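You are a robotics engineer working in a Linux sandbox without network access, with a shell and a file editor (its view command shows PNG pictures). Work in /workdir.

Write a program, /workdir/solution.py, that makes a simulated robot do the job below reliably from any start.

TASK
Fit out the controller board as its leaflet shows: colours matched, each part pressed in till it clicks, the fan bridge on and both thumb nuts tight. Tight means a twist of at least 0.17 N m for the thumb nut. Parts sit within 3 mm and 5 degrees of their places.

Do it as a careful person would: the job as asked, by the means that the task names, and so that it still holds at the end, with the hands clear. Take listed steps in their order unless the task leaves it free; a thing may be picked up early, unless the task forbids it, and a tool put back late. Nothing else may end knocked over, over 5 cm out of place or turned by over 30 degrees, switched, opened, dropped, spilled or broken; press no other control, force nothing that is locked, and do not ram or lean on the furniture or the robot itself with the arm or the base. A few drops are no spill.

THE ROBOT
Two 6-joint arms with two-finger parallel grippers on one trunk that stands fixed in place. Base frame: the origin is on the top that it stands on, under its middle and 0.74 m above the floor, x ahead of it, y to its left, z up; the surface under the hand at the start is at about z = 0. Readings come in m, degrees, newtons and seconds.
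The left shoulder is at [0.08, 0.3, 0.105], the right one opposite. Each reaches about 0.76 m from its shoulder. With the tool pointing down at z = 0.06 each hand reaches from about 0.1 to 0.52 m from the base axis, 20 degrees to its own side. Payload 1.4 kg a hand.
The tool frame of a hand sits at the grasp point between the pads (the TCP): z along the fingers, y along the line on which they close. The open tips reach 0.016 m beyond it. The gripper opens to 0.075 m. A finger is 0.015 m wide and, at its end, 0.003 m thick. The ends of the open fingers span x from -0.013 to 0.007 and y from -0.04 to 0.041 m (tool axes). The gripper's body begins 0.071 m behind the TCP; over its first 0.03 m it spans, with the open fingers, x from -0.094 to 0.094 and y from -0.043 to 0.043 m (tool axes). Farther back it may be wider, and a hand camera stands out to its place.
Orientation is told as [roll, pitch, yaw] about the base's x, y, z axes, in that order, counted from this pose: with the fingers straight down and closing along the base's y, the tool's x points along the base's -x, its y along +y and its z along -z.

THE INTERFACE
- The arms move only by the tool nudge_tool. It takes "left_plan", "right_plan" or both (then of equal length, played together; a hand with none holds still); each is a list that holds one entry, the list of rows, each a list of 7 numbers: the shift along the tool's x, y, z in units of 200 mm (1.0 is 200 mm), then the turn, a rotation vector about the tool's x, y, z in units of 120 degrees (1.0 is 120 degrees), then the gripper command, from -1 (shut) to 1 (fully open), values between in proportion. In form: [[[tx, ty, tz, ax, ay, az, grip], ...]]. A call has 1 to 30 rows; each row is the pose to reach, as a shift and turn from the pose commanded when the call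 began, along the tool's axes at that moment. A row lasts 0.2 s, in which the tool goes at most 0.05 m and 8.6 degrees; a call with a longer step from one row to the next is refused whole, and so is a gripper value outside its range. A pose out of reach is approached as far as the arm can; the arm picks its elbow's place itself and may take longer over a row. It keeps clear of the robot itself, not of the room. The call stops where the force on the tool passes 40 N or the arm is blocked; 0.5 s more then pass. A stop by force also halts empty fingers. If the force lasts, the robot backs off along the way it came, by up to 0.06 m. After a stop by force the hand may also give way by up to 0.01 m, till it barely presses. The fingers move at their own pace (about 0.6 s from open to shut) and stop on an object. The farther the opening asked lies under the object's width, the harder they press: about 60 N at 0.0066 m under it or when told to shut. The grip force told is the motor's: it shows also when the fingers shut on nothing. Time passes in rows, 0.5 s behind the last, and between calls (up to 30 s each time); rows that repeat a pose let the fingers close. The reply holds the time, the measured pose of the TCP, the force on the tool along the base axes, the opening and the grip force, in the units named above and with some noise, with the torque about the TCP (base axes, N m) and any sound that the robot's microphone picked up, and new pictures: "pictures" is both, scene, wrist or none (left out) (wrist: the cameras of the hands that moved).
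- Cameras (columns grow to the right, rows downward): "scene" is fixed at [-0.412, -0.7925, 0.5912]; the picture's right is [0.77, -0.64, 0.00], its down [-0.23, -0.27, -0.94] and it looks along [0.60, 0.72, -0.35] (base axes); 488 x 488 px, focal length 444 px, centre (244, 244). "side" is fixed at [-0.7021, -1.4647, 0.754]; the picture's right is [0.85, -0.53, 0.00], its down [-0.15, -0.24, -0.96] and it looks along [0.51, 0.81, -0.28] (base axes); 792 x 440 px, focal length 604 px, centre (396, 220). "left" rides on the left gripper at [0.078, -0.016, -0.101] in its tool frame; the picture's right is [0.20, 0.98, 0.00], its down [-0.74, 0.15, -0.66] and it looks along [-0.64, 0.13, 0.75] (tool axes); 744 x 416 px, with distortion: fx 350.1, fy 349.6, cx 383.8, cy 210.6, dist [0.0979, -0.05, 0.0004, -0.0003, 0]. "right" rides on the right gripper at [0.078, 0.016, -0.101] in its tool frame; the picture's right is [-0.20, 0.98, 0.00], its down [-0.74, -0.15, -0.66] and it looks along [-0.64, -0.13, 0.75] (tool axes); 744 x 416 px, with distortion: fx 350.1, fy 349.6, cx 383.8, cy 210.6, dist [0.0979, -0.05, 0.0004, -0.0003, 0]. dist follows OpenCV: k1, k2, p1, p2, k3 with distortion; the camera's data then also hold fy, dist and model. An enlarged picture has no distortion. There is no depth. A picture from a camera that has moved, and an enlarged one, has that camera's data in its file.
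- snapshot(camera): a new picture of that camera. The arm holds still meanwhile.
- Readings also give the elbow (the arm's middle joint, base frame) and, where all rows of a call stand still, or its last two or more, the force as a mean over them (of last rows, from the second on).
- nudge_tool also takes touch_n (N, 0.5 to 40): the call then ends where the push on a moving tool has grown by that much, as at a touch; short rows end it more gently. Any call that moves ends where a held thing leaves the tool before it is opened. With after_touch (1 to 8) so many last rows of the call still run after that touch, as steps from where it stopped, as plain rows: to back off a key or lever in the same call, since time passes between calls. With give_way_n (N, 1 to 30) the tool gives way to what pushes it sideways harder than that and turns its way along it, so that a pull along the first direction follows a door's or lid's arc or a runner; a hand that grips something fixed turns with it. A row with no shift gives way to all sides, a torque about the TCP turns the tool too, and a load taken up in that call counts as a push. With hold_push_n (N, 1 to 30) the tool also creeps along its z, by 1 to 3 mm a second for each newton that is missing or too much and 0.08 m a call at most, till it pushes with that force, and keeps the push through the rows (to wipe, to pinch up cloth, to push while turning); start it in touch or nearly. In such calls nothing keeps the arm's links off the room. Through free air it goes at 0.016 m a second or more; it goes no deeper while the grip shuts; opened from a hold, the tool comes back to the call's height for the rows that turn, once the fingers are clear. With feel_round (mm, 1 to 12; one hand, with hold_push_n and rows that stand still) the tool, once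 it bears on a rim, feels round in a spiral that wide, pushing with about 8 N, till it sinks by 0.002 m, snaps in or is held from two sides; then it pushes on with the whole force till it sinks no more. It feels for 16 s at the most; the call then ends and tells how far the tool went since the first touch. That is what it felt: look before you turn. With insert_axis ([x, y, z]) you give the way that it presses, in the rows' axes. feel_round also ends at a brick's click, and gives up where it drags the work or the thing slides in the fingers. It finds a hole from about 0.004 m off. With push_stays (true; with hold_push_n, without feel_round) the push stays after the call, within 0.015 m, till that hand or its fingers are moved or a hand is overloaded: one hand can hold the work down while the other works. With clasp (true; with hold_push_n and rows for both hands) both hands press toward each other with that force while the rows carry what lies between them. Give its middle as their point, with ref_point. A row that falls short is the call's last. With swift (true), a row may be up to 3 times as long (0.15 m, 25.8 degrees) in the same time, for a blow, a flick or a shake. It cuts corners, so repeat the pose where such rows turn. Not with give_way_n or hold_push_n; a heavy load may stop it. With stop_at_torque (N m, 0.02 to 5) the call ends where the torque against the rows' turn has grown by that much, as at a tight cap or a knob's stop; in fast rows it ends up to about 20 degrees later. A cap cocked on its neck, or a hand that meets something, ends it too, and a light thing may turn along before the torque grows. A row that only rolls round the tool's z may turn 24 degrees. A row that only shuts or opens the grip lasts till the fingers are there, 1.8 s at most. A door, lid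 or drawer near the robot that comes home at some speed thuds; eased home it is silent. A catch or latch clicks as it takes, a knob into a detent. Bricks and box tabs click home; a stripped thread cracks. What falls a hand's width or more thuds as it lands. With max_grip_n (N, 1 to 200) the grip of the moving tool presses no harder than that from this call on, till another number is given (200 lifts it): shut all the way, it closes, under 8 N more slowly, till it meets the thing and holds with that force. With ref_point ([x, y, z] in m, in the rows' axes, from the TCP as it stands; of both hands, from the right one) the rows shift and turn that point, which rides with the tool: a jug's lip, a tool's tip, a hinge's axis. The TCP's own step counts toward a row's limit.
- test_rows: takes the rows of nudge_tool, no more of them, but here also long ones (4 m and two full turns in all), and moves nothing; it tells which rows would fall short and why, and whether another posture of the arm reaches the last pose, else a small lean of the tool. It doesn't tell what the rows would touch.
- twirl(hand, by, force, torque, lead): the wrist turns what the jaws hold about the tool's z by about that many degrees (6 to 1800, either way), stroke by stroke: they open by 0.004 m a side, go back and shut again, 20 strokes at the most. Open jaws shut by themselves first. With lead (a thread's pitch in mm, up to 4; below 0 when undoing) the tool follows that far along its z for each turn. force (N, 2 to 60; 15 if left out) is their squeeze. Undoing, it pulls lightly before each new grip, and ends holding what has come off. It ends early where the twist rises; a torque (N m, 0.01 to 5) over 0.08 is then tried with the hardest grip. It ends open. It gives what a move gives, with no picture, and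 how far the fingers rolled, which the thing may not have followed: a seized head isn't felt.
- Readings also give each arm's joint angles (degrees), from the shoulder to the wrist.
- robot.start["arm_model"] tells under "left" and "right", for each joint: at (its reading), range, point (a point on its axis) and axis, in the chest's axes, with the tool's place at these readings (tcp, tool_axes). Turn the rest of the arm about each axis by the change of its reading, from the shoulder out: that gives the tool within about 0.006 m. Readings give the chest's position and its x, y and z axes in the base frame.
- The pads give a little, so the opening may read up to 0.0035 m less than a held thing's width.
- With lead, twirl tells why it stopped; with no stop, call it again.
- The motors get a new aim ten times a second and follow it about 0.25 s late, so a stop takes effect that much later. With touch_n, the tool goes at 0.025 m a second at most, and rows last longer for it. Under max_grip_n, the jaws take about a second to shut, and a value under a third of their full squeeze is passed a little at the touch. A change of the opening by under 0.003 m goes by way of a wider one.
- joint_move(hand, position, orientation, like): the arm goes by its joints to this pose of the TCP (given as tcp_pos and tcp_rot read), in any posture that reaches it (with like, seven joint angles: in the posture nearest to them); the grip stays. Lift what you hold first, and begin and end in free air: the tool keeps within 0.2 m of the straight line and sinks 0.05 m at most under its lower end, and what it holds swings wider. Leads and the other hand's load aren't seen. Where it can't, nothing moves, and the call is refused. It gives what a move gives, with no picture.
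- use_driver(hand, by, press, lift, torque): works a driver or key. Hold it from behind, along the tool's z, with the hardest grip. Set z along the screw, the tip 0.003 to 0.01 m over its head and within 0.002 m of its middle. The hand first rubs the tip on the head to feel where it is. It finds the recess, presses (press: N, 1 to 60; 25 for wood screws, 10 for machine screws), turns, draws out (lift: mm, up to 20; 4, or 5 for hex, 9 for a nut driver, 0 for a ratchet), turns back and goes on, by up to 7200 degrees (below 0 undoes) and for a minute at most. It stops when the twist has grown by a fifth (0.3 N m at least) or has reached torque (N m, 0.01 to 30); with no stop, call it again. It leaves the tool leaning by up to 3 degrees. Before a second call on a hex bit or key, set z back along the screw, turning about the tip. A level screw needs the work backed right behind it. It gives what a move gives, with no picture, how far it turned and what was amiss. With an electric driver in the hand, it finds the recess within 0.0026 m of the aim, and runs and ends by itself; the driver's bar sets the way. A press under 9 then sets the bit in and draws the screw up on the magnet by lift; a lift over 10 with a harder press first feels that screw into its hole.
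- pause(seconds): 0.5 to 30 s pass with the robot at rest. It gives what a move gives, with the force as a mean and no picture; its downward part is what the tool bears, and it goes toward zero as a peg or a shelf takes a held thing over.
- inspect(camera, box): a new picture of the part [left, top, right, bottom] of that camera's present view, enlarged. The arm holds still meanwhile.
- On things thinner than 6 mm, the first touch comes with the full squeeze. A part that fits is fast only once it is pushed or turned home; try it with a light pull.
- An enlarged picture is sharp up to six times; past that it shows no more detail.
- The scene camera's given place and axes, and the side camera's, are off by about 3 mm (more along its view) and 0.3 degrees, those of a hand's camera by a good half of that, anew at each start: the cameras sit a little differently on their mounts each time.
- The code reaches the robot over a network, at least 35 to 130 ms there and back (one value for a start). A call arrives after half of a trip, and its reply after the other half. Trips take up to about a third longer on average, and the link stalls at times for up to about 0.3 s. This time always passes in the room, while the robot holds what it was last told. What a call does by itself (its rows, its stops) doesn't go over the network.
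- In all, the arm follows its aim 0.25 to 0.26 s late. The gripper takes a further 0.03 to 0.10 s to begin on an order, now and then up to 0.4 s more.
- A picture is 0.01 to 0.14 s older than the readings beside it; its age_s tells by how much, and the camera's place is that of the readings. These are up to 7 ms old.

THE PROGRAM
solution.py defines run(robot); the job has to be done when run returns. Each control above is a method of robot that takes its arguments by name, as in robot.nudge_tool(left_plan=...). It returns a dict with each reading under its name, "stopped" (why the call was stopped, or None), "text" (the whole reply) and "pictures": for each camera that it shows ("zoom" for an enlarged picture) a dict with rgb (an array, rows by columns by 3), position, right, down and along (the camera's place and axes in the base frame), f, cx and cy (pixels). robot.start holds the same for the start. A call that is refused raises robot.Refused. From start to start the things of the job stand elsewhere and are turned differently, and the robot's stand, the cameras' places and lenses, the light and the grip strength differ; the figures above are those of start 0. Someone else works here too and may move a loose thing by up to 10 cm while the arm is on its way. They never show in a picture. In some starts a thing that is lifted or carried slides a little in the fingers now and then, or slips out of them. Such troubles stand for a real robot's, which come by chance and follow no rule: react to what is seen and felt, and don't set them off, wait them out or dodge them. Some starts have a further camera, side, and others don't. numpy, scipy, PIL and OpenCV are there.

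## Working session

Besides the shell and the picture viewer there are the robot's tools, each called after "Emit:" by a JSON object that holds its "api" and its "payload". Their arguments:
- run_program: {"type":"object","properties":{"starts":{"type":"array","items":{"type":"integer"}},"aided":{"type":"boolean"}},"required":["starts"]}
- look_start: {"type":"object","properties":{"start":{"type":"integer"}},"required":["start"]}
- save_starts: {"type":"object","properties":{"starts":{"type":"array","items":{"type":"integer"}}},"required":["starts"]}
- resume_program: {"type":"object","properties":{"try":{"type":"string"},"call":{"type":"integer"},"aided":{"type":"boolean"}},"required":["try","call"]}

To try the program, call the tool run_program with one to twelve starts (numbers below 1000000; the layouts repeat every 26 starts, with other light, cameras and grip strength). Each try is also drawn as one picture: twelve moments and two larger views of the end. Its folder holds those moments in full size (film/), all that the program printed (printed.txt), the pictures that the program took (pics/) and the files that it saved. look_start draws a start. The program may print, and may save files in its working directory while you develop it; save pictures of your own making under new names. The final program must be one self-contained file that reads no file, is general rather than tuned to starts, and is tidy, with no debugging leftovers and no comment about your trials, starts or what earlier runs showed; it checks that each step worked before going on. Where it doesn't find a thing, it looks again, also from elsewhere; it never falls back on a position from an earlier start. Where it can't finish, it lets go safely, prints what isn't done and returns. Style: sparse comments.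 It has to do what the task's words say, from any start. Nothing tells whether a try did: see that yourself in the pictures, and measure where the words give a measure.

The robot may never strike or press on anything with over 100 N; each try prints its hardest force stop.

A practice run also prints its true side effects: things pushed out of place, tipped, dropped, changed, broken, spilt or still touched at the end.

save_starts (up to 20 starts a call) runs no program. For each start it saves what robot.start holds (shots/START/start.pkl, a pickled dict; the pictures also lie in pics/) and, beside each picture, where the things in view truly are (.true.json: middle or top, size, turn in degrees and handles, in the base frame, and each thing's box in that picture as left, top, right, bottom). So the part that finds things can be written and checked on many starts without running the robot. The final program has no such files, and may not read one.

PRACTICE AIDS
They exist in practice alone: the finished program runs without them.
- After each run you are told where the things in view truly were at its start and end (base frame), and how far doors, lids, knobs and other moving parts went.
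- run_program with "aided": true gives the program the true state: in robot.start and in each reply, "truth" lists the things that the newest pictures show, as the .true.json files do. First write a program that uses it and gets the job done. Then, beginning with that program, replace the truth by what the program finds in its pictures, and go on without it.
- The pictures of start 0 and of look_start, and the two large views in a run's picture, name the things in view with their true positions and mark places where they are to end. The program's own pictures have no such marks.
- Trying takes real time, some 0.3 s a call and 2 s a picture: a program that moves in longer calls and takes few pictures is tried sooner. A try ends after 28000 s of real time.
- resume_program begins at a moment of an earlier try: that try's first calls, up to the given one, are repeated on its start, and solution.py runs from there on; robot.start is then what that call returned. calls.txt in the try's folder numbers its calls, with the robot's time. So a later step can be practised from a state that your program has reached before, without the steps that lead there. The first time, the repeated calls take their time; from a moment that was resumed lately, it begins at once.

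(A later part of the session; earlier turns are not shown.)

```bash
cd /workdir && ls && wc -l src/*
```

```text
__pycache__
an1.py
build.py
cal1.py
cal2.py
cal3.py
dev.py
devlib.py
dv.py
ex.py
fb2.py
fb3.py
fb4.py
ffing.py
fitboard.py
fitter.py
fp2.py
fparts.py
log.txt
mont.py
off.py
old
opt.py
pics
q1.py
runs
shots
solution.py
src
start0
sv.py
sv2.py
svq.py
t1.py
t10.py
t11.py
t12.py
t13.py
t14.py
t2.py
t3.py
t4.py
t5.py
t6.py
t7.py
t8.py
t9.py
truth.py
v
x1.py
x2.py
x3.py
  229 src/a_geo.py
  123 src/b_models.py
  190 src/c_track.py
   72 src/d_kin.py
  140 src/e_arm.py
  199 src/f_find.py
   61 src/g_calib.py
   70 src/h_map.py
  238 src/i_plan.py
  192 src/j_look.py
  304 src/k_job.py
 1818 total
```

```bash
cd /workdir && cat src/a_geo.py src/b_models.py
```

```text
"""Fits out the arm controller board, guided by the hand cameras."""
import contextlib
import functools
import itertools
from collections import namedtuple

import cv2
import numpy as np
from scipy import ndimage
from scipy.optimize import least_squares
from scipy.spatial import ConvexHull
from scipy.spatial.transform import Rotation

MM = 1e-3
DEG = np.pi / 180
X, Y, Z = np.eye(3)
DOWN = np.diag([-1.0, 1.0, -1.0])


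# ---------------------------------------------------------------- geometry

def unit(v):
    return v / np.maximum(np.linalg.norm(v, axis=-1, keepdims=True), 1e-12)


def cross(a, b):
    return a[..., [1, 2, 0]] * b[..., [2, 0, 1]] - a[..., [2, 0, 1]] * b[..., [1, 2, 0]]


def rot(vector):
    return cv2.Rodrigues(np.asarray(vector, float))[0]


def rotvec(matrix):
    return Rotation.from_matrix(matrix[:3, :3]).as_rotvec()


def frame(rotation=None, place=(0, 0, 0)):
    pose = np.eye(4)
    if rotation is not None:
        pose[:3, :3] = rotation
    pose[:3, 3] = place
    return pose


def inv(pose):
    return frame(pose[:3, :3].T, -pose[:3, :3].T @ pose[:3, 3])


def apply(pose, points):
    return np.asarray(points) @ pose[:3, :3].T + pose[:3, 3]


def shifted(poses, shift):
    poses = poses.copy()
    poses[..., :3, 3] += shift
    return poses


def stepped(pose, step):
    """The pose shifted by step[:3] and turned about its own origin by step[3:]."""
    return frame(rot(step[3:]) @ pose[:3, :3], pose[:3, 3] + step[:3])


def step_between(start, end):
    return np.r_[end[:3, 3] - start[:3, 3], rotvec(end[:3, :3] @ start[:3, :3].T)]


def yaw_of(pose):
    return np.arctan2(pose[1, 0], pose[0, 0])


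def upright(pose):
    return pose[2, 2] > 0.9


def wrapped(angle):
    return (angle + np.pi) % (2 * np.pi) - np.pi


def nearest_rotation(matrix):
    left, _, right = np.linalg.svd(matrix)
    return left @ right


# ---------------------------------------------------------------- solids

# Mean tone, then its spread: along the streak that gloss and blur draw (x, y), across it, and in brightness.
PALETTE = {
    "wood": (0.115, 0.33, 2.95, 0.01, 0.045, 0.025, 0.25), "red": (0.63, 0.53, 2.55, 0.17, 0.09, 0.06, 0.28),
    "blue": (-0.11, -0.37, 2.58, 0.08, 0.18, 0.05, 0.28), "yellow": (0.18, 0.85, 2.72, 0.02, 0.2, 0.045, 0.3),
    "purple": (0.29, -0.2, 2.56, 0.055, -0.13, 0.055, 0.28), "green": (-0.35, 0.3, 2.72, 0.12, 0.015, 0.055, 0.28),
    "teal": (-0.43, -0.13, 2.7, 0.15, 0.1, 0.055, 0.28), "orange": (0.48, 0.82, 2.78, 0.05, 0.13, 0.045, 0.25),
    "pcb": (-0.26, 0.15, 2.52, 0.09, 0.025, 0.05, 0.22), "black": (0.055, 0.12, 2.35, 0.015, 0.07, 0.04, 0.22),
    "pale": (0.048, 0.14, 3.02, 0.012, 0.055, 0.032, 0.22), "finger": (0.04, 0.1, 2.55, 0.012, 0.055, 0.03, 0.2),
    "steel": (0.048, 0.14, 2.92, 0.012, 0.055, 0.03, 0.45),
}
COLOUR = {name: index for index, name in enumerate(PALETTE)}


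class Piece:
    """A convex solid of one colour; its corners are given in mm."""

    def __init__(self, corners, colour, bevel=0.0, traced=True):
        self.corners = np.array(corners, float) * MM
        self.colour, self.bevel, self.traced = COLOUR[colour], bevel * MM, traced
        hull = ConvexHull(self.corners)
        _, first = np.unique(hull.equations.round(6) + 0.0, axis=0, return_index=True)
        self.planes = hull.equations[first]
        normals = hull.equations[:, :3]
        self.edges = [
            (*self.corners[np.delete(hull.simplices[i], k)], normals[i], normals[j])
            for i, row in enumerate(hull.neighbors) for k, j in enumerate(row)
            if j > i and normals[i] @ normals[j] < 0.9999]

    def placed(self, pose):
        return Piece(apply(pose, self.corners) / MM, list(PALETTE)[self.colour], self.bevel / MM, self.traced)


def prism(outline, z0, z1, colour, **options):
    return Piece([(x, y, z) for x, y in outline for z in (z0, z1)], colour, **options)


def rectangle(width, depth, x=0.0, y=0.0):
    return [(x + i * width / 2, y + j * depth / 2) for i, j in ((1, 1), (-1, 1), (-1, -1), (1, -1))]


def box(width, depth, z0, z1, colour, x=0.0, y=0.0, **options):
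    return prism(rectangle(width, depth, x, y), z0, z1, colour, **options)


def disc(diameter, z0, z1, colour, x=0.0, y=0.0, sides=12, **options):
    angles = np.arange(sides) * 2 * np.pi / sides
    radius = diameter / 2 * 3 / (1 + 2 * np.cos(np.pi / sides))
    outline = np.c_[x + radius * np.cos(angles), y + radius * np.sin(angles)]
    return prism(outline, z0, z1, colour, **options)


def keyed_foot(width, depth, height, key, colour):
    outline = rectangle(width, depth)[1:] + [(width / 2, depth / 2 - key), (width / 2 - key, depth / 2)]
    return prism(outline, 0, height, colour)


def socket(width, depth, z0, z1, colour, x=0.0, y=0.0, wall=2.6, lead=1.1):
    """Four walls whose tops slope inward; width and depth are the outer sizes."""
    outer = rectangle(width, depth, x, y)
    inner = rectangle(width - 2 * wall, depth - 2 * wall, x, y)
    return [Piece([(*outer[k], z) for k in (i - 1, i) for z in (z0, z1)]
                  + [(*inner[k], z) for k in (i - 1, i) for z in (z0, z1 - lead)], colour)
            for i in range(4)]


class Shape:
    """A rigid union of pieces, with points along its edges for tracking."""

    def __init__(self, pieces, spacing=1.5):
        self.pieces = pieces
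        self.planes = np.tile([0.0, 0, 0, -1], (len(pieces), max(len(p.planes) for p in pieces), 1))
        for row, piece in zip(self.planes, pieces):
            row[:len(piece.planes)] = piece.planes
        self.colours = np.array([p.colour for p in pieces])
        self.centres = np.array([(p.corners.min(0) + p.corners.max(0)) / 2 for p in pieces])
        self.radii = np.array([np.linalg.norm(p.corners - c, axis=1).max()
                               for p, c in zip(pieces, self.centres)])
        self.core = max(pieces, key=lambda p: np.ptp(p.corners, axis=0).prod()).planes
        self.corners = np.vstack([p.corners for p in pieces])
        self.centre = (self.corners.min(0) + self.corners.max(0)) / 2
        self.radius = np.linalg.norm(self.corners - self.centre, axis=1).max()
        rows = []
        for piece in pieces:
            for a, b, n1, n2 in piece.edges:
                length = np.linalg.norm(b - a)
                count = int(round(length / (spacing * MM) + 0.3))
                rows += [np.r_[a + (b - a) * (k + 0.5) / count, (b - a) / length, n1, n2,
                               piece.bevel, piece.traced, piece.colour] for k in range(count)]
        rows = np.array(rows)
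        self.trace = rows[rows[:, 13] > 0]

    def back_to_front(self, eye):
        """The order in which to paint the pieces, judged by the faces of the largest one."""
        heights = self.centres @ self.core[:, :3].T + self.core[:, 3]
        facing = np.sign(self.core[:, :3] @ eye + self.core[:, 3])[heights.argmax(1)]
        return np.argsort(np.maximum(heights.max(1), 0) * facing)

    def skin(self, spacing):
        """Points all over the pieces' surfaces, about that many mm apart."""
        points = []
        for piece in self.pieces:
            for triangle in piece.corners[ConvexHull(piece.corners).simplices]:
                count = int(np.ptp(triangle, axis=0).max() / (spacing * MM) * 2) + 1
                points += [np.array([i, j, count - i - j]) @ triangle / count
                           for i in range(count + 1) for j in range(count + 1 - i)]
        points = np.vstack([self.corners, points])
        _, first = np.unique(np.round(points / (spacing * MM)), axis=0, return_index=True)
        return np.vstack([np.unique(self.corners, axis=0), points[first]])

    def cast(self, origin, rays):
        """Distance, colour and face normal of each unit ray's first hit."""
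        reach, colour, normal = np.full(len(rays), np.inf), np.zeros(len(rays), int), np.zeros(rays.shape)
        to_centres = self.centres - origin
        miss = (to_centres ** 2).sum(1) - np.maximum(rays @ to_centres.T, 0) ** 2
        ray, piece = np.nonzero(miss < self.radii ** 2)
        height = (self.planes[..., :3] @ origin + self.planes[..., 3])[piece]
        slope = np.einsum("pfk,pk->pf", self.planes[piece, :, :3], rays[ray])
        crossing = -height / np.where(np.abs(slope) < 1e-9, 1e-9, slope)
        entries = np.where(slope <= -1e-9, crossing, -np.inf)
        entry = entries.max(1)
        hit = np.flatnonzero((entry < np.where(slope > -1e-9, crossing, np.inf).min(1)) & (entry > 0))
        hit = hit[np.argsort(-entry[hit])]
        reach[ray[hit]] = entry[hit]
        colour[ray[hit]] = self.colours[piece[hit]]
        normal[ray[hit]] = self.planes[piece[hit], entries[hit].argmax(1), :3]
        return reach, colour, normal


def cast(bodies, origin, rays):
    """First hits among (shape, pose) bodies: distance, colour, normal and the body's index."""
    reach, colour = np.full(len(rays), np.inf), np.zeros(len(rays), int)
    normal, owner = np.zeros(rays.shape), np.full(len(rays), -1)
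    for index, (shape, pose) in enumerate(bodies):
        to_centre = apply(pose, shape.centre) - origin
        near = np.flatnonzero(to_centre @ to_centre - np.maximum(rays @ to_centre, 0) ** 2 < shape.radius ** 2)
        if len(near):
            far, tint, face = shape.cast(apply(inv(pose), origin), rays[near] @ pose[:3, :3])
            first = far < reach[near]
            near = near[first]
            reach[near], colour[near], owner[near] = far[first], tint[first], index
            normal[near] = face[first] @ pose[:3, :3].T
    return reach, colour, normal, owner


# ---------------------------------------------------------------- the kit and the gripper

PCB_TOP = 12.0
FOOT = 7.6
RIM = 6.9
STANDOFF = 38.2
STUD = 10.3
DRIVER_COLOURS = ("red", "blue", "yellow", "purple")
FUSE_COLOURS = ("red", "blue", "yellow")
COLUMNS = (-69, -23, 23, 69)
FUSE_COLUMNS = (38, 66, 94)
STUD_PLACES = ((-102, 44), (102, 44))


class Kind:
    """A kind of part. Its grips are boxes (width, depth, z0, z1, x) in mm that the jaws may take."""

    def __init__(self, name, colour, pieces, grips, symmetry=1, spacing=1.0):
        self.name, self.colour, self.symmetry = name, COLOUR[colour], symmetry
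        self.shape = Shape(pieces, spacing)
        self.grips = np.array(grips, float) * MM
        self.turns = np.array([frame(rot(Z * 2 * np.pi * k / symmetry)) for k in range(symmetry)])
        self.rests = self._rests()

    def _rests(self):
        """The poses in which the part can lie on the table, the upright one first."""
        corners = self.shape.corners
        weight = np.average(self.shape.centres, 0, [np.ptp(piece.corners, axis=0).prod() for piece in self.shape.pieces])
        rests = [np.eye(4)]
        for plane in ConvexHull(corners).equations:
            rest = frame(Rotation.align_vectors(-Z, plane[:3])[0].as_matrix(), -plane[3] * Z)
            placed = apply(rest, corners) / MM
            base = cv2.convexHull(np.float32(placed[placed[:, 2] < 0.3, :2]))
            steady = cv2.pointPolygonTest(base, tuple(apply(rest, weight)[:2] / MM), True) > 1.2
            if steady and all(rest[2, :3] @ (other @ turn)[2, :3] < 0.97 for other in rests for turn in self.turns):
                rests.append(rest)
        return rests


def driver(colour):
    top = FOOT + 10.3
    return Kind(f"{colour} driver module", colour, [
        keyed_foot(18, 28, FOOT, 4.2, "black"), box(23, 33, FOOT, top, colour, bevel=0.6),
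        *socket(19.2, 19.2, top, top + 3.9, colour, y=5, wall=2.25, lead=1.0),
        box(10.3, 10.3, top, top + 0.1, "pale", y=5), disc(6.5, top, top + 1.3, "pale", y=-11.1),
    ], [(23, 33, 10, top, 0)])


def heat_sink(colour):
    fins = [box(1.15, 14, 4.6, 17, colour, x=3.21 * k) for k in range(-2, 3)]
    return Kind(f"{colour} heat sink", colour, [box(14, 14, 0, 4.6, colour, bevel=0.3)] + fins,
                [(14, 14, 6.7, 17, 0)], symmetry=2)


def fuse(colour):
    label = box(6, 10, 28.6, 28.65, "wood", traced=False)
    return Kind(f"{colour} fuse", colour, [box(6, 24, 0, FOOT, "pale"), box(9, 29, FOOT, 28.6, colour, bevel=0.6), label],
                [(9, 29, 13, 28.6, 0)], symmetry=2)


DRIVERS = [driver(colour) for colour in DRIVER_COLOURS]
HEAT_SINKS = [heat_sink(colour) for colour in DRIVER_COLOURS]
FUSES = [fuse(colour) for colour in FUSE_COLOURS]
TERMINAL = Kind("terminal block", "green", [
    keyed_foot(20, 11, FOOT, 3.5, "green"), box(23, 13.8, FOOT, 20.5, "green", bevel=0.5),
    *(disc(3.7, 20.5, 20.7, "pale", 5.12 * (k - 1.5), 1.6, sides=8) for k in range(4)),
    *(box(3, 0.2, 10.4, 15.2, "black", 5.12 * (k - 1.5), -6.93) for k in range(4)),
], [(23, 13.8, 10, 20.5, 0)], spacing=0.8)
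PROCESSOR = Kind("processor module", "teal", [
    keyed_foot(46, 16, FOOT, 4, "black"), box(52, 22, FOOT, 16.2, "teal", bevel=0.6),
    box(22, 16, 16.2, 19, "pale", x=5, bevel=0.3), box(7.3, 9.2, 16.2, 19.3, "pale", x=-22.5, bevel=0.5),
], [(52, 22, 9.7, 16.2, 0)])
RELAY = Kind("relay", "orange", [
    keyed_foot(22, 22, FOOT, 4, "black"), box(26, 26, FOOT, 31.7, "orange", bevel=0.6),
    disc(4, 31.7, 31.9, "black", 8.2, 8.2, sides=8),
], [(26, 26, 15, 31.7, 0)])
BRIDGE = Kind("fan bridge", "black", [box(222, 40, 0, 2.4, "pale")] + [piece for side in (-1, 1) for piece in (
    box(39.7, 39.7, 2.4, 14, "black", 46 * side, bevel=0.6), disc(16.2, 14, 14.3, "pale", 46 * side, sides=16),
    disc(7, 2.4, 2.45, "black", 102 * side))],
    [(39.7, 39.7, 5, 14, 46 * side) for side in (-1, 1)], symmetry=2, spacing=2.0)
NUT = Kind("thumb nut", "steel", [
    disc(24.5, 0, 12.3, "wood", sides=24, traced=False), disc(24.2, 12.3, 12.4, "steel", sides=24),
    disc(6.8, 12.4, 12.45, "black", traced=False),
], [(24.5, 24.5, 3.5, 12.4, 0)], symmetry=24)
BRIDGE.rests = BRIDGE.rests[:1]
KINDS = DRIVERS + HEAT_SINKS + [TERMINAL, PROCESSOR, RELAY] + FUSES + [BRIDGE, NUT]


def board_pieces():
    """The empty board: x to the right, y to the back, the origin on top of its middle."""
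    pieces = [box(231.7, 151.6, -PCB_TOP, -3, "black"), box(224, 144, -3, 0, "pcb")]
    for x, colour in zip(COLUMNS, DRIVER_COLOURS):
        pieces += [box(31.2, 41.4, 0, 0.05, colour, x, 44), *socket(23.8, 33.8, 0, RIM, "black", x, 44),
                   *socket(25.8, 16.8, 0, RIM, "green", x, -52)]
    for x, colour in zip(FUSE_COLUMNS, FUSE_COLOURS):
        pieces += [box(19.2, 36.3, 0, 0.05, colour, x, -8), *socket(11.8, 29.8, 0, RIM, "black", x, -8)]
    pieces += socket(51.8, 21.8, 0, RIM, "black", -66, -8) + socket(27.8, 27.8, 0, RIM, "pale", -4, -8)
    for x, y in STUD_PLACES:
        pieces += [disc(10.8, 0, STANDOFF, "yellow", x, y), disc(6, STANDOFF, STANDOFF + STUD, "pale", x, y),
                   disc(8, 0, 7.6, "black", x, -56), disc(6.4, 7.6, 7.7, "pale", x, -56),
                   box(22, 23.6, -PCB_TOP, 2 - PCB_TOP, "pale", 127 * np.sign(x)),
                   disc(9, 2 - PCB_TOP, 5 - PCB_TOP, "pale", 127 * np.sign(x), traced=False)]
    return pieces


def finger_pieces(side, sections, **options):
    """Sections are (z, least x, thickness, set-back of the inner face); side is +1 or -1."""
    rings = [[(x, side * y, z) for x, y in ((6.1, back), (6.1, thick), (least, back / 2), (least, back / 2 + 1))]
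             for z, least, thick, back in sections]
    return [Piece(a + b, "finger", **options) for a, b in zip(rings, rings[1:])]


FINGER_ENDS = ((14.6, -5.6, 2.9, 0), (-9.6, -25.4, 7, 1.4), (-27.2, -42.2, 13.7, 2.9))
FINGER_ROOTS = ((-27.2, -43, 14, 2), (-42, -70, 22, 0), (-52, -98, 27, 0), (-70, -98, 27, 0))
BOARD = Kind("controller board", "pcb", board_pieces(), [], spacing=2.5)
FINGERS = {side: Shape(finger_pieces(side, FINGER_ENDS) + finger_pieces(side, FINGER_ROOTS, traced=False), 1.5)
           for side in (-1, 1)}
PALM = Shape([box(104, 86, -90, -64, "finger", x=-46), disc(60, -200, -90, "finger", x=-44, sides=8)], 6)
ARM_FOOT = Shape([box(76, 204, 0, 20, "finger"), disc(80, 20, 70, "finger")], 50)
MAST = np.array([-0.03, 0.0, 0.0])
CAMERA_CASE = Shape([box(34, 80, -128, -93, "finger", x=86)], 6)
```

```bash
cd /workdir && cat src/d_kin.py src/e_arm.py
```

```text
# ---------------------------------------------------------------- arm kinematics

SHOULDER = np.array([0.02, 0.105])
UPPER_ARM = 0.264
FOREARM = np.array([0.245, 0.06])
WRIST_LINK = 0.074
WRIST_TO_TCP = np.array([0.044, 0.0, 0.1663])
HAND_AT_ZERO = np.array([[0.0, 0, 1], [0, 1, 0], [-1, 0, 0]])
JOINT_RANGE = np.array([[-140, -88, 2, -88, 2, -118], [140, 118, 175, 88, 178, 118]]) * DEG
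UNFOLDED = np.array([-5, 90, 85, 90]) * DEG
JOINT_STIFFNESS = np.array([80.0, 80, 80, 10, 10, 10])


def spin(axis, angles):
    """Rotation matrices about a coordinate axis."""
    i, j = (axis + 1) % 3, (axis + 2) % 3
    turn = np.zeros(np.shape(angles) + (3, 3))
    turn[..., axis, axis] = 1
    turn[..., i, i] = turn[..., j, j] = np.cos(angles)
    turn[..., j, i] = np.sin(angles)
    turn[..., i, j] = -turn[..., j, i]
    return turn


def links(joints):
    """Points on the six joint axes, the axes, and the tool's pose."""
    q1, q2, q3, q4, q5, q6 = np.moveaxis(joints, -1, 0)
    turret = spin(2, q1)
    upper = turret @ spin(1, q2)
    fore = upper @ spin(1, q3 - np.pi / 2)
    pitch = fore @ spin(1, q4)
    swing = pitch @ spin(2, np.pi / 2 - q5)
    hand = swing @ spin(0, q6) @ HAND_AT_ZERO
    shoulder = turret @ [SHOULDER[0], 0, SHOULDER[1]]
    elbow = shoulder + upper[..., 2] * UPPER_ARM
    knuckle = elbow + fore @ [FOREARM[0], 0, FOREARM[1]]
    wrist = knuckle + pitch[..., 0] * WRIST_LINK
    pose = np.zeros(hand.shape[:-2] + (4, 4))
    pose[..., :3, :3], pose[..., :3, 3], pose[..., 3, 3] = hand, wrist + hand @ WRIST_TO_TCP, 1
    points = np.stack([0 * shoulder, shoulder, elbow, knuckle, wrist, wrist], -2)
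    axes = np.stack([turret[..., 2], upper[..., 1], fore[..., 1], pitch[..., 1], -swing[..., 2], swing[..., 0]], -2)
    return points, axes, pose


def forward(joints):
    return links(joints)[2]


def jacobian(joints):
    points, axes, pose = links(joints)
    return np.hstack([cross(axes, pose[:3, 3] - points), axes]).T


def inverse(poses):
    """Elbow-up joint angles of tool poses; a pose beyond reach gives a straight arm."""
    hand = poses[..., :3, :3]
    wrist = poses[..., :3, 3] - hand @ WRIST_TO_TCP
    q1 = np.arctan2(wrist[..., 1], wrist[..., 0])
    hand = spin(2, -q1) @ hand
    swing = -np.arcsin(np.clip(hand[..., 1, 2], -1, 1))
    pitch = np.arctan2(-hand[..., 2, 2], hand[..., 0, 2])
    rolled = spin(2, swing) @ spin(1, -pitch) @ hand
    out = np.hypot(wrist[..., 0], wrist[..., 1]) - WRIST_LINK * np.cos(pitch) - SHOULDER[0]
    up = wrist[..., 2] + WRIST_LINK * np.sin(pitch) - SHOULDER[1]
    fore = np.hypot(*FOREARM)
    bend = np.arccos(np.clip((out ** 2 + up ** 2 - UPPER_ARM ** 2 - fore ** 2) / (2 * UPPER_ARM * fore), -1, 1))
    q2 = np.arctan2(out, up) - np.arctan2(fore * np.sin(bend), UPPER_ARM + fore * np.cos(bend))
    q3 = bend + np.arctan2(FOREARM[1], FOREARM[0])
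    return np.stack([q1, q2, q3, pitch - q2 - q3 + np.pi / 2, swing + np.pi / 2,
                     np.arctan2(rolled[..., 2, 1], rolled[..., 1, 1])], -1)


# ---------------------------------------------------------------- one arm and its camera

WIDE_OPEN = 0.075
JOINT_PLAY = np.array([0.3, 0.65, -0.6, 0.35, 0.35, 0.35]) * DEG
SHAKE = (3, -2.5, 2, -1.6, 1.3, -1, 0.6, 0)


class Halted(Exception):
    """A move ended early."""


class Shot:
    """A picture with what is needed to place it again after a new calibration."""

    def __init__(self, arm, picture):
        self.arm, self.picture, self.joints, self.gap = arm, picture, arm.joints, arm.gap
        self.mount = inv(arm.reading) @ camera_frame(picture)

    def tool(self):
        return self.arm.pose_at(self.joints)

    def camera(self):
        return self.tool() @ shifted(self.mount, self.arm.mount_error)

    def view(self):
        return View(self.picture, self.camera(), self.arm.gains, self.gripper())

    def gripper(self, gap=None):
        tool, half = self.tool(), (gap or self.gap) / 2
        return [(FINGERS[side], tool @ frame(place=Y * side * half)) for side in FINGERS] + [(PALM, tool)]


class Arm:
    """Joint angles are as the motors read them; poses are true ones, as far as calibrated."""

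    def __init__(self, robot, side):
        self.robot, self.side, self.sign = robot, side, 1 if side == "left" else -1
        self.foot = frame(place=(0.06, 0.3 * self.sign, 0))
        self.stand, self.offsets, self.hand = self.foot, np.zeros(6), np.eye(4)
        self.mount_error, self.gains = np.zeros(3), np.ones(3)
        self.opening = WIDE_OPEN
        self.read(robot.start)
        self.first_shot = Shot(self, robot.start["pictures"][side])
        self.aim = None

    def read(self, reply):
        turn = Rotation.from_euler("xyz", reply[f"{self.side}_tcp_rot"], degrees=True).as_matrix()
        self.reading = frame(turn @ DOWN, reply[f"{self.side}_tcp_pos"])
        self.joints = inverse(inv(self.foot) @ self.reading)
        self.gap = reply[f"{self.side}_finger_gap"]
        self.twist = reply[f"{self.side}_wrist_torque"][2]
        self.reply = reply

    def posture(self, degrees):
        """Joint angles given for the right arm, mirrored for the left."""
        joints = np.array(degrees, float)
        return (joints if self.sign < 0 else joints * [-1, 1, 1, 1, -1, -1] + [0, 0, 0, 0, 180, 0]) * DEG

    def pose_at(self, joints):
        return self.stand @ forward(joints + self.offsets) @ self.hand

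    def joints_for(self, poses):
        return inverse(inv(self.stand) @ poses @ inv(self.hand)) - self.offsets

    @property
    def pose(self):
        return self.pose_at(self.joints)

    def anchor(self):
        """Makes the commanded pose known again by commanding the present one."""
        self.aim = np.clip(self.joints, JOINT_RANGE[0] + DEG / 2, JOINT_RANGE[1] - DEG / 2)
        pose = self.foot @ forward(self.aim)
        angles = Rotation.from_matrix(pose[:3, :3] @ DOWN).as_euler("xyz", degrees=True)
        self.read(self.robot.joint_move(hand=self.side, position=pose[:3, 3].tolist(), orientation=angles.tolist()))

    def rows(self, path):
        """The rows of one call through these joint angles, from the present aim."""
        grip = 2 * self.opening / WIDE_OPEN - 1
        steps = inv(forward(self.aim)) @ forward(np.array(path))
        return [[*(step[:3, 3] / 0.2).tolist(), *(rotvec(step) / (120 * DEG)).tolist(), grip] for step in steps]

    def divide(self, stations, pace):
        """Joint angles for each row through the stations, at most pace apart."""
        path, last = [], self.aim
        for station in np.clip(np.reshape(stations, (-1, 6)), JOINT_RANGE[0] + DEG / 2, JOINT_RANGE[1] - DEG / 2):
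            poses = forward(np.linspace(last, station, 7))
            steps = np.array([step_between(a, b) for a, b in zip(poses, poses[1:])])
            share = max(np.linalg.norm(steps[:, :3], axis=1).max() / pace,
                        np.linalg.norm(steps[:, 3:], axis=1).max() / (8 * DEG))
            path += list(np.linspace(last, station, int(6 * share) + 2)[1:])
            last = station
        return path

    def play(self, stations, pace=0.04, **options):
        """Moves through the joint angles; gives the replies' text."""
        if self.aim is None:
            self.anchor()
        path, text = self.divide(stations, pace), ""
        while path:
            turns = np.abs(np.array(path[:30]) - self.aim).sum(1)
            count = max(1, int(np.cumprod(turns < 170 * DEG).sum()))
            plan = {f"{self.side}_plan": [self.rows(path[:count])]}
            self.read(self.robot.nudge_tool(pictures="none", **plan, **options))
            self.aim, path, text = path[count - 1], path[count:], text + self.reply["text"]
            if self.reply["stopped"] or "out of reach" in self.reply["text"]:
                self.aim = None
                raise Halted(self.reply["stopped"] or "out of reach")
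        return text

    def line(self, start, end, step=0.01):
        """Joint angles along a straight line of the tool."""
        change = step_between(start, end)
        count = int(np.linalg.norm(change[:3]) / step) + 1
        return list(self.joints_for(np.array([stepped(start, change * k / count) for k in range(1, count + 1)])))

    def settling(self, joints, strength=1.0):
        """A dying shake that takes the joints' friction out of where the arm comes to rest."""
        return [joints + JOINT_PLAY * swing * strength for swing in SHAKE]

    def pushing(self, joints, force):
        """The aim that makes the tool at these joint angles push with this force."""
        return joints + jacobian(joints + self.offsets)[:3].T @ force / JOINT_STIFFNESS

    def grip(self, opening, **options):
        self.opening = opening
        return self.play([self.joints if self.aim is None else self.aim] * 3, **options)

    def snapshot(self):
        return Shot(self, self.robot.snapshot(camera=self.side)["pictures"][self.side])

    def zoom(self, point, radius):
        """An enlarged shot of the ball round the point."""
        whole = self.first_shot
        view = View(whole.picture, self.pose @ shifted(whole.mount, self.mount_error), self.gains)
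        half = view.size / 2 * np.clip(radius / view.pixel_size(point) / (view.size[1] / 2), 0.2, 0.9)
        middle = np.clip(view.project(point), half, view.size - half)
        corners = [int(value) for value in (*(middle - half), *(middle + half))]
        return Shot(self, self.robot.inspect(camera=self.side, box=corners)["pictures"]["zoom"])
```

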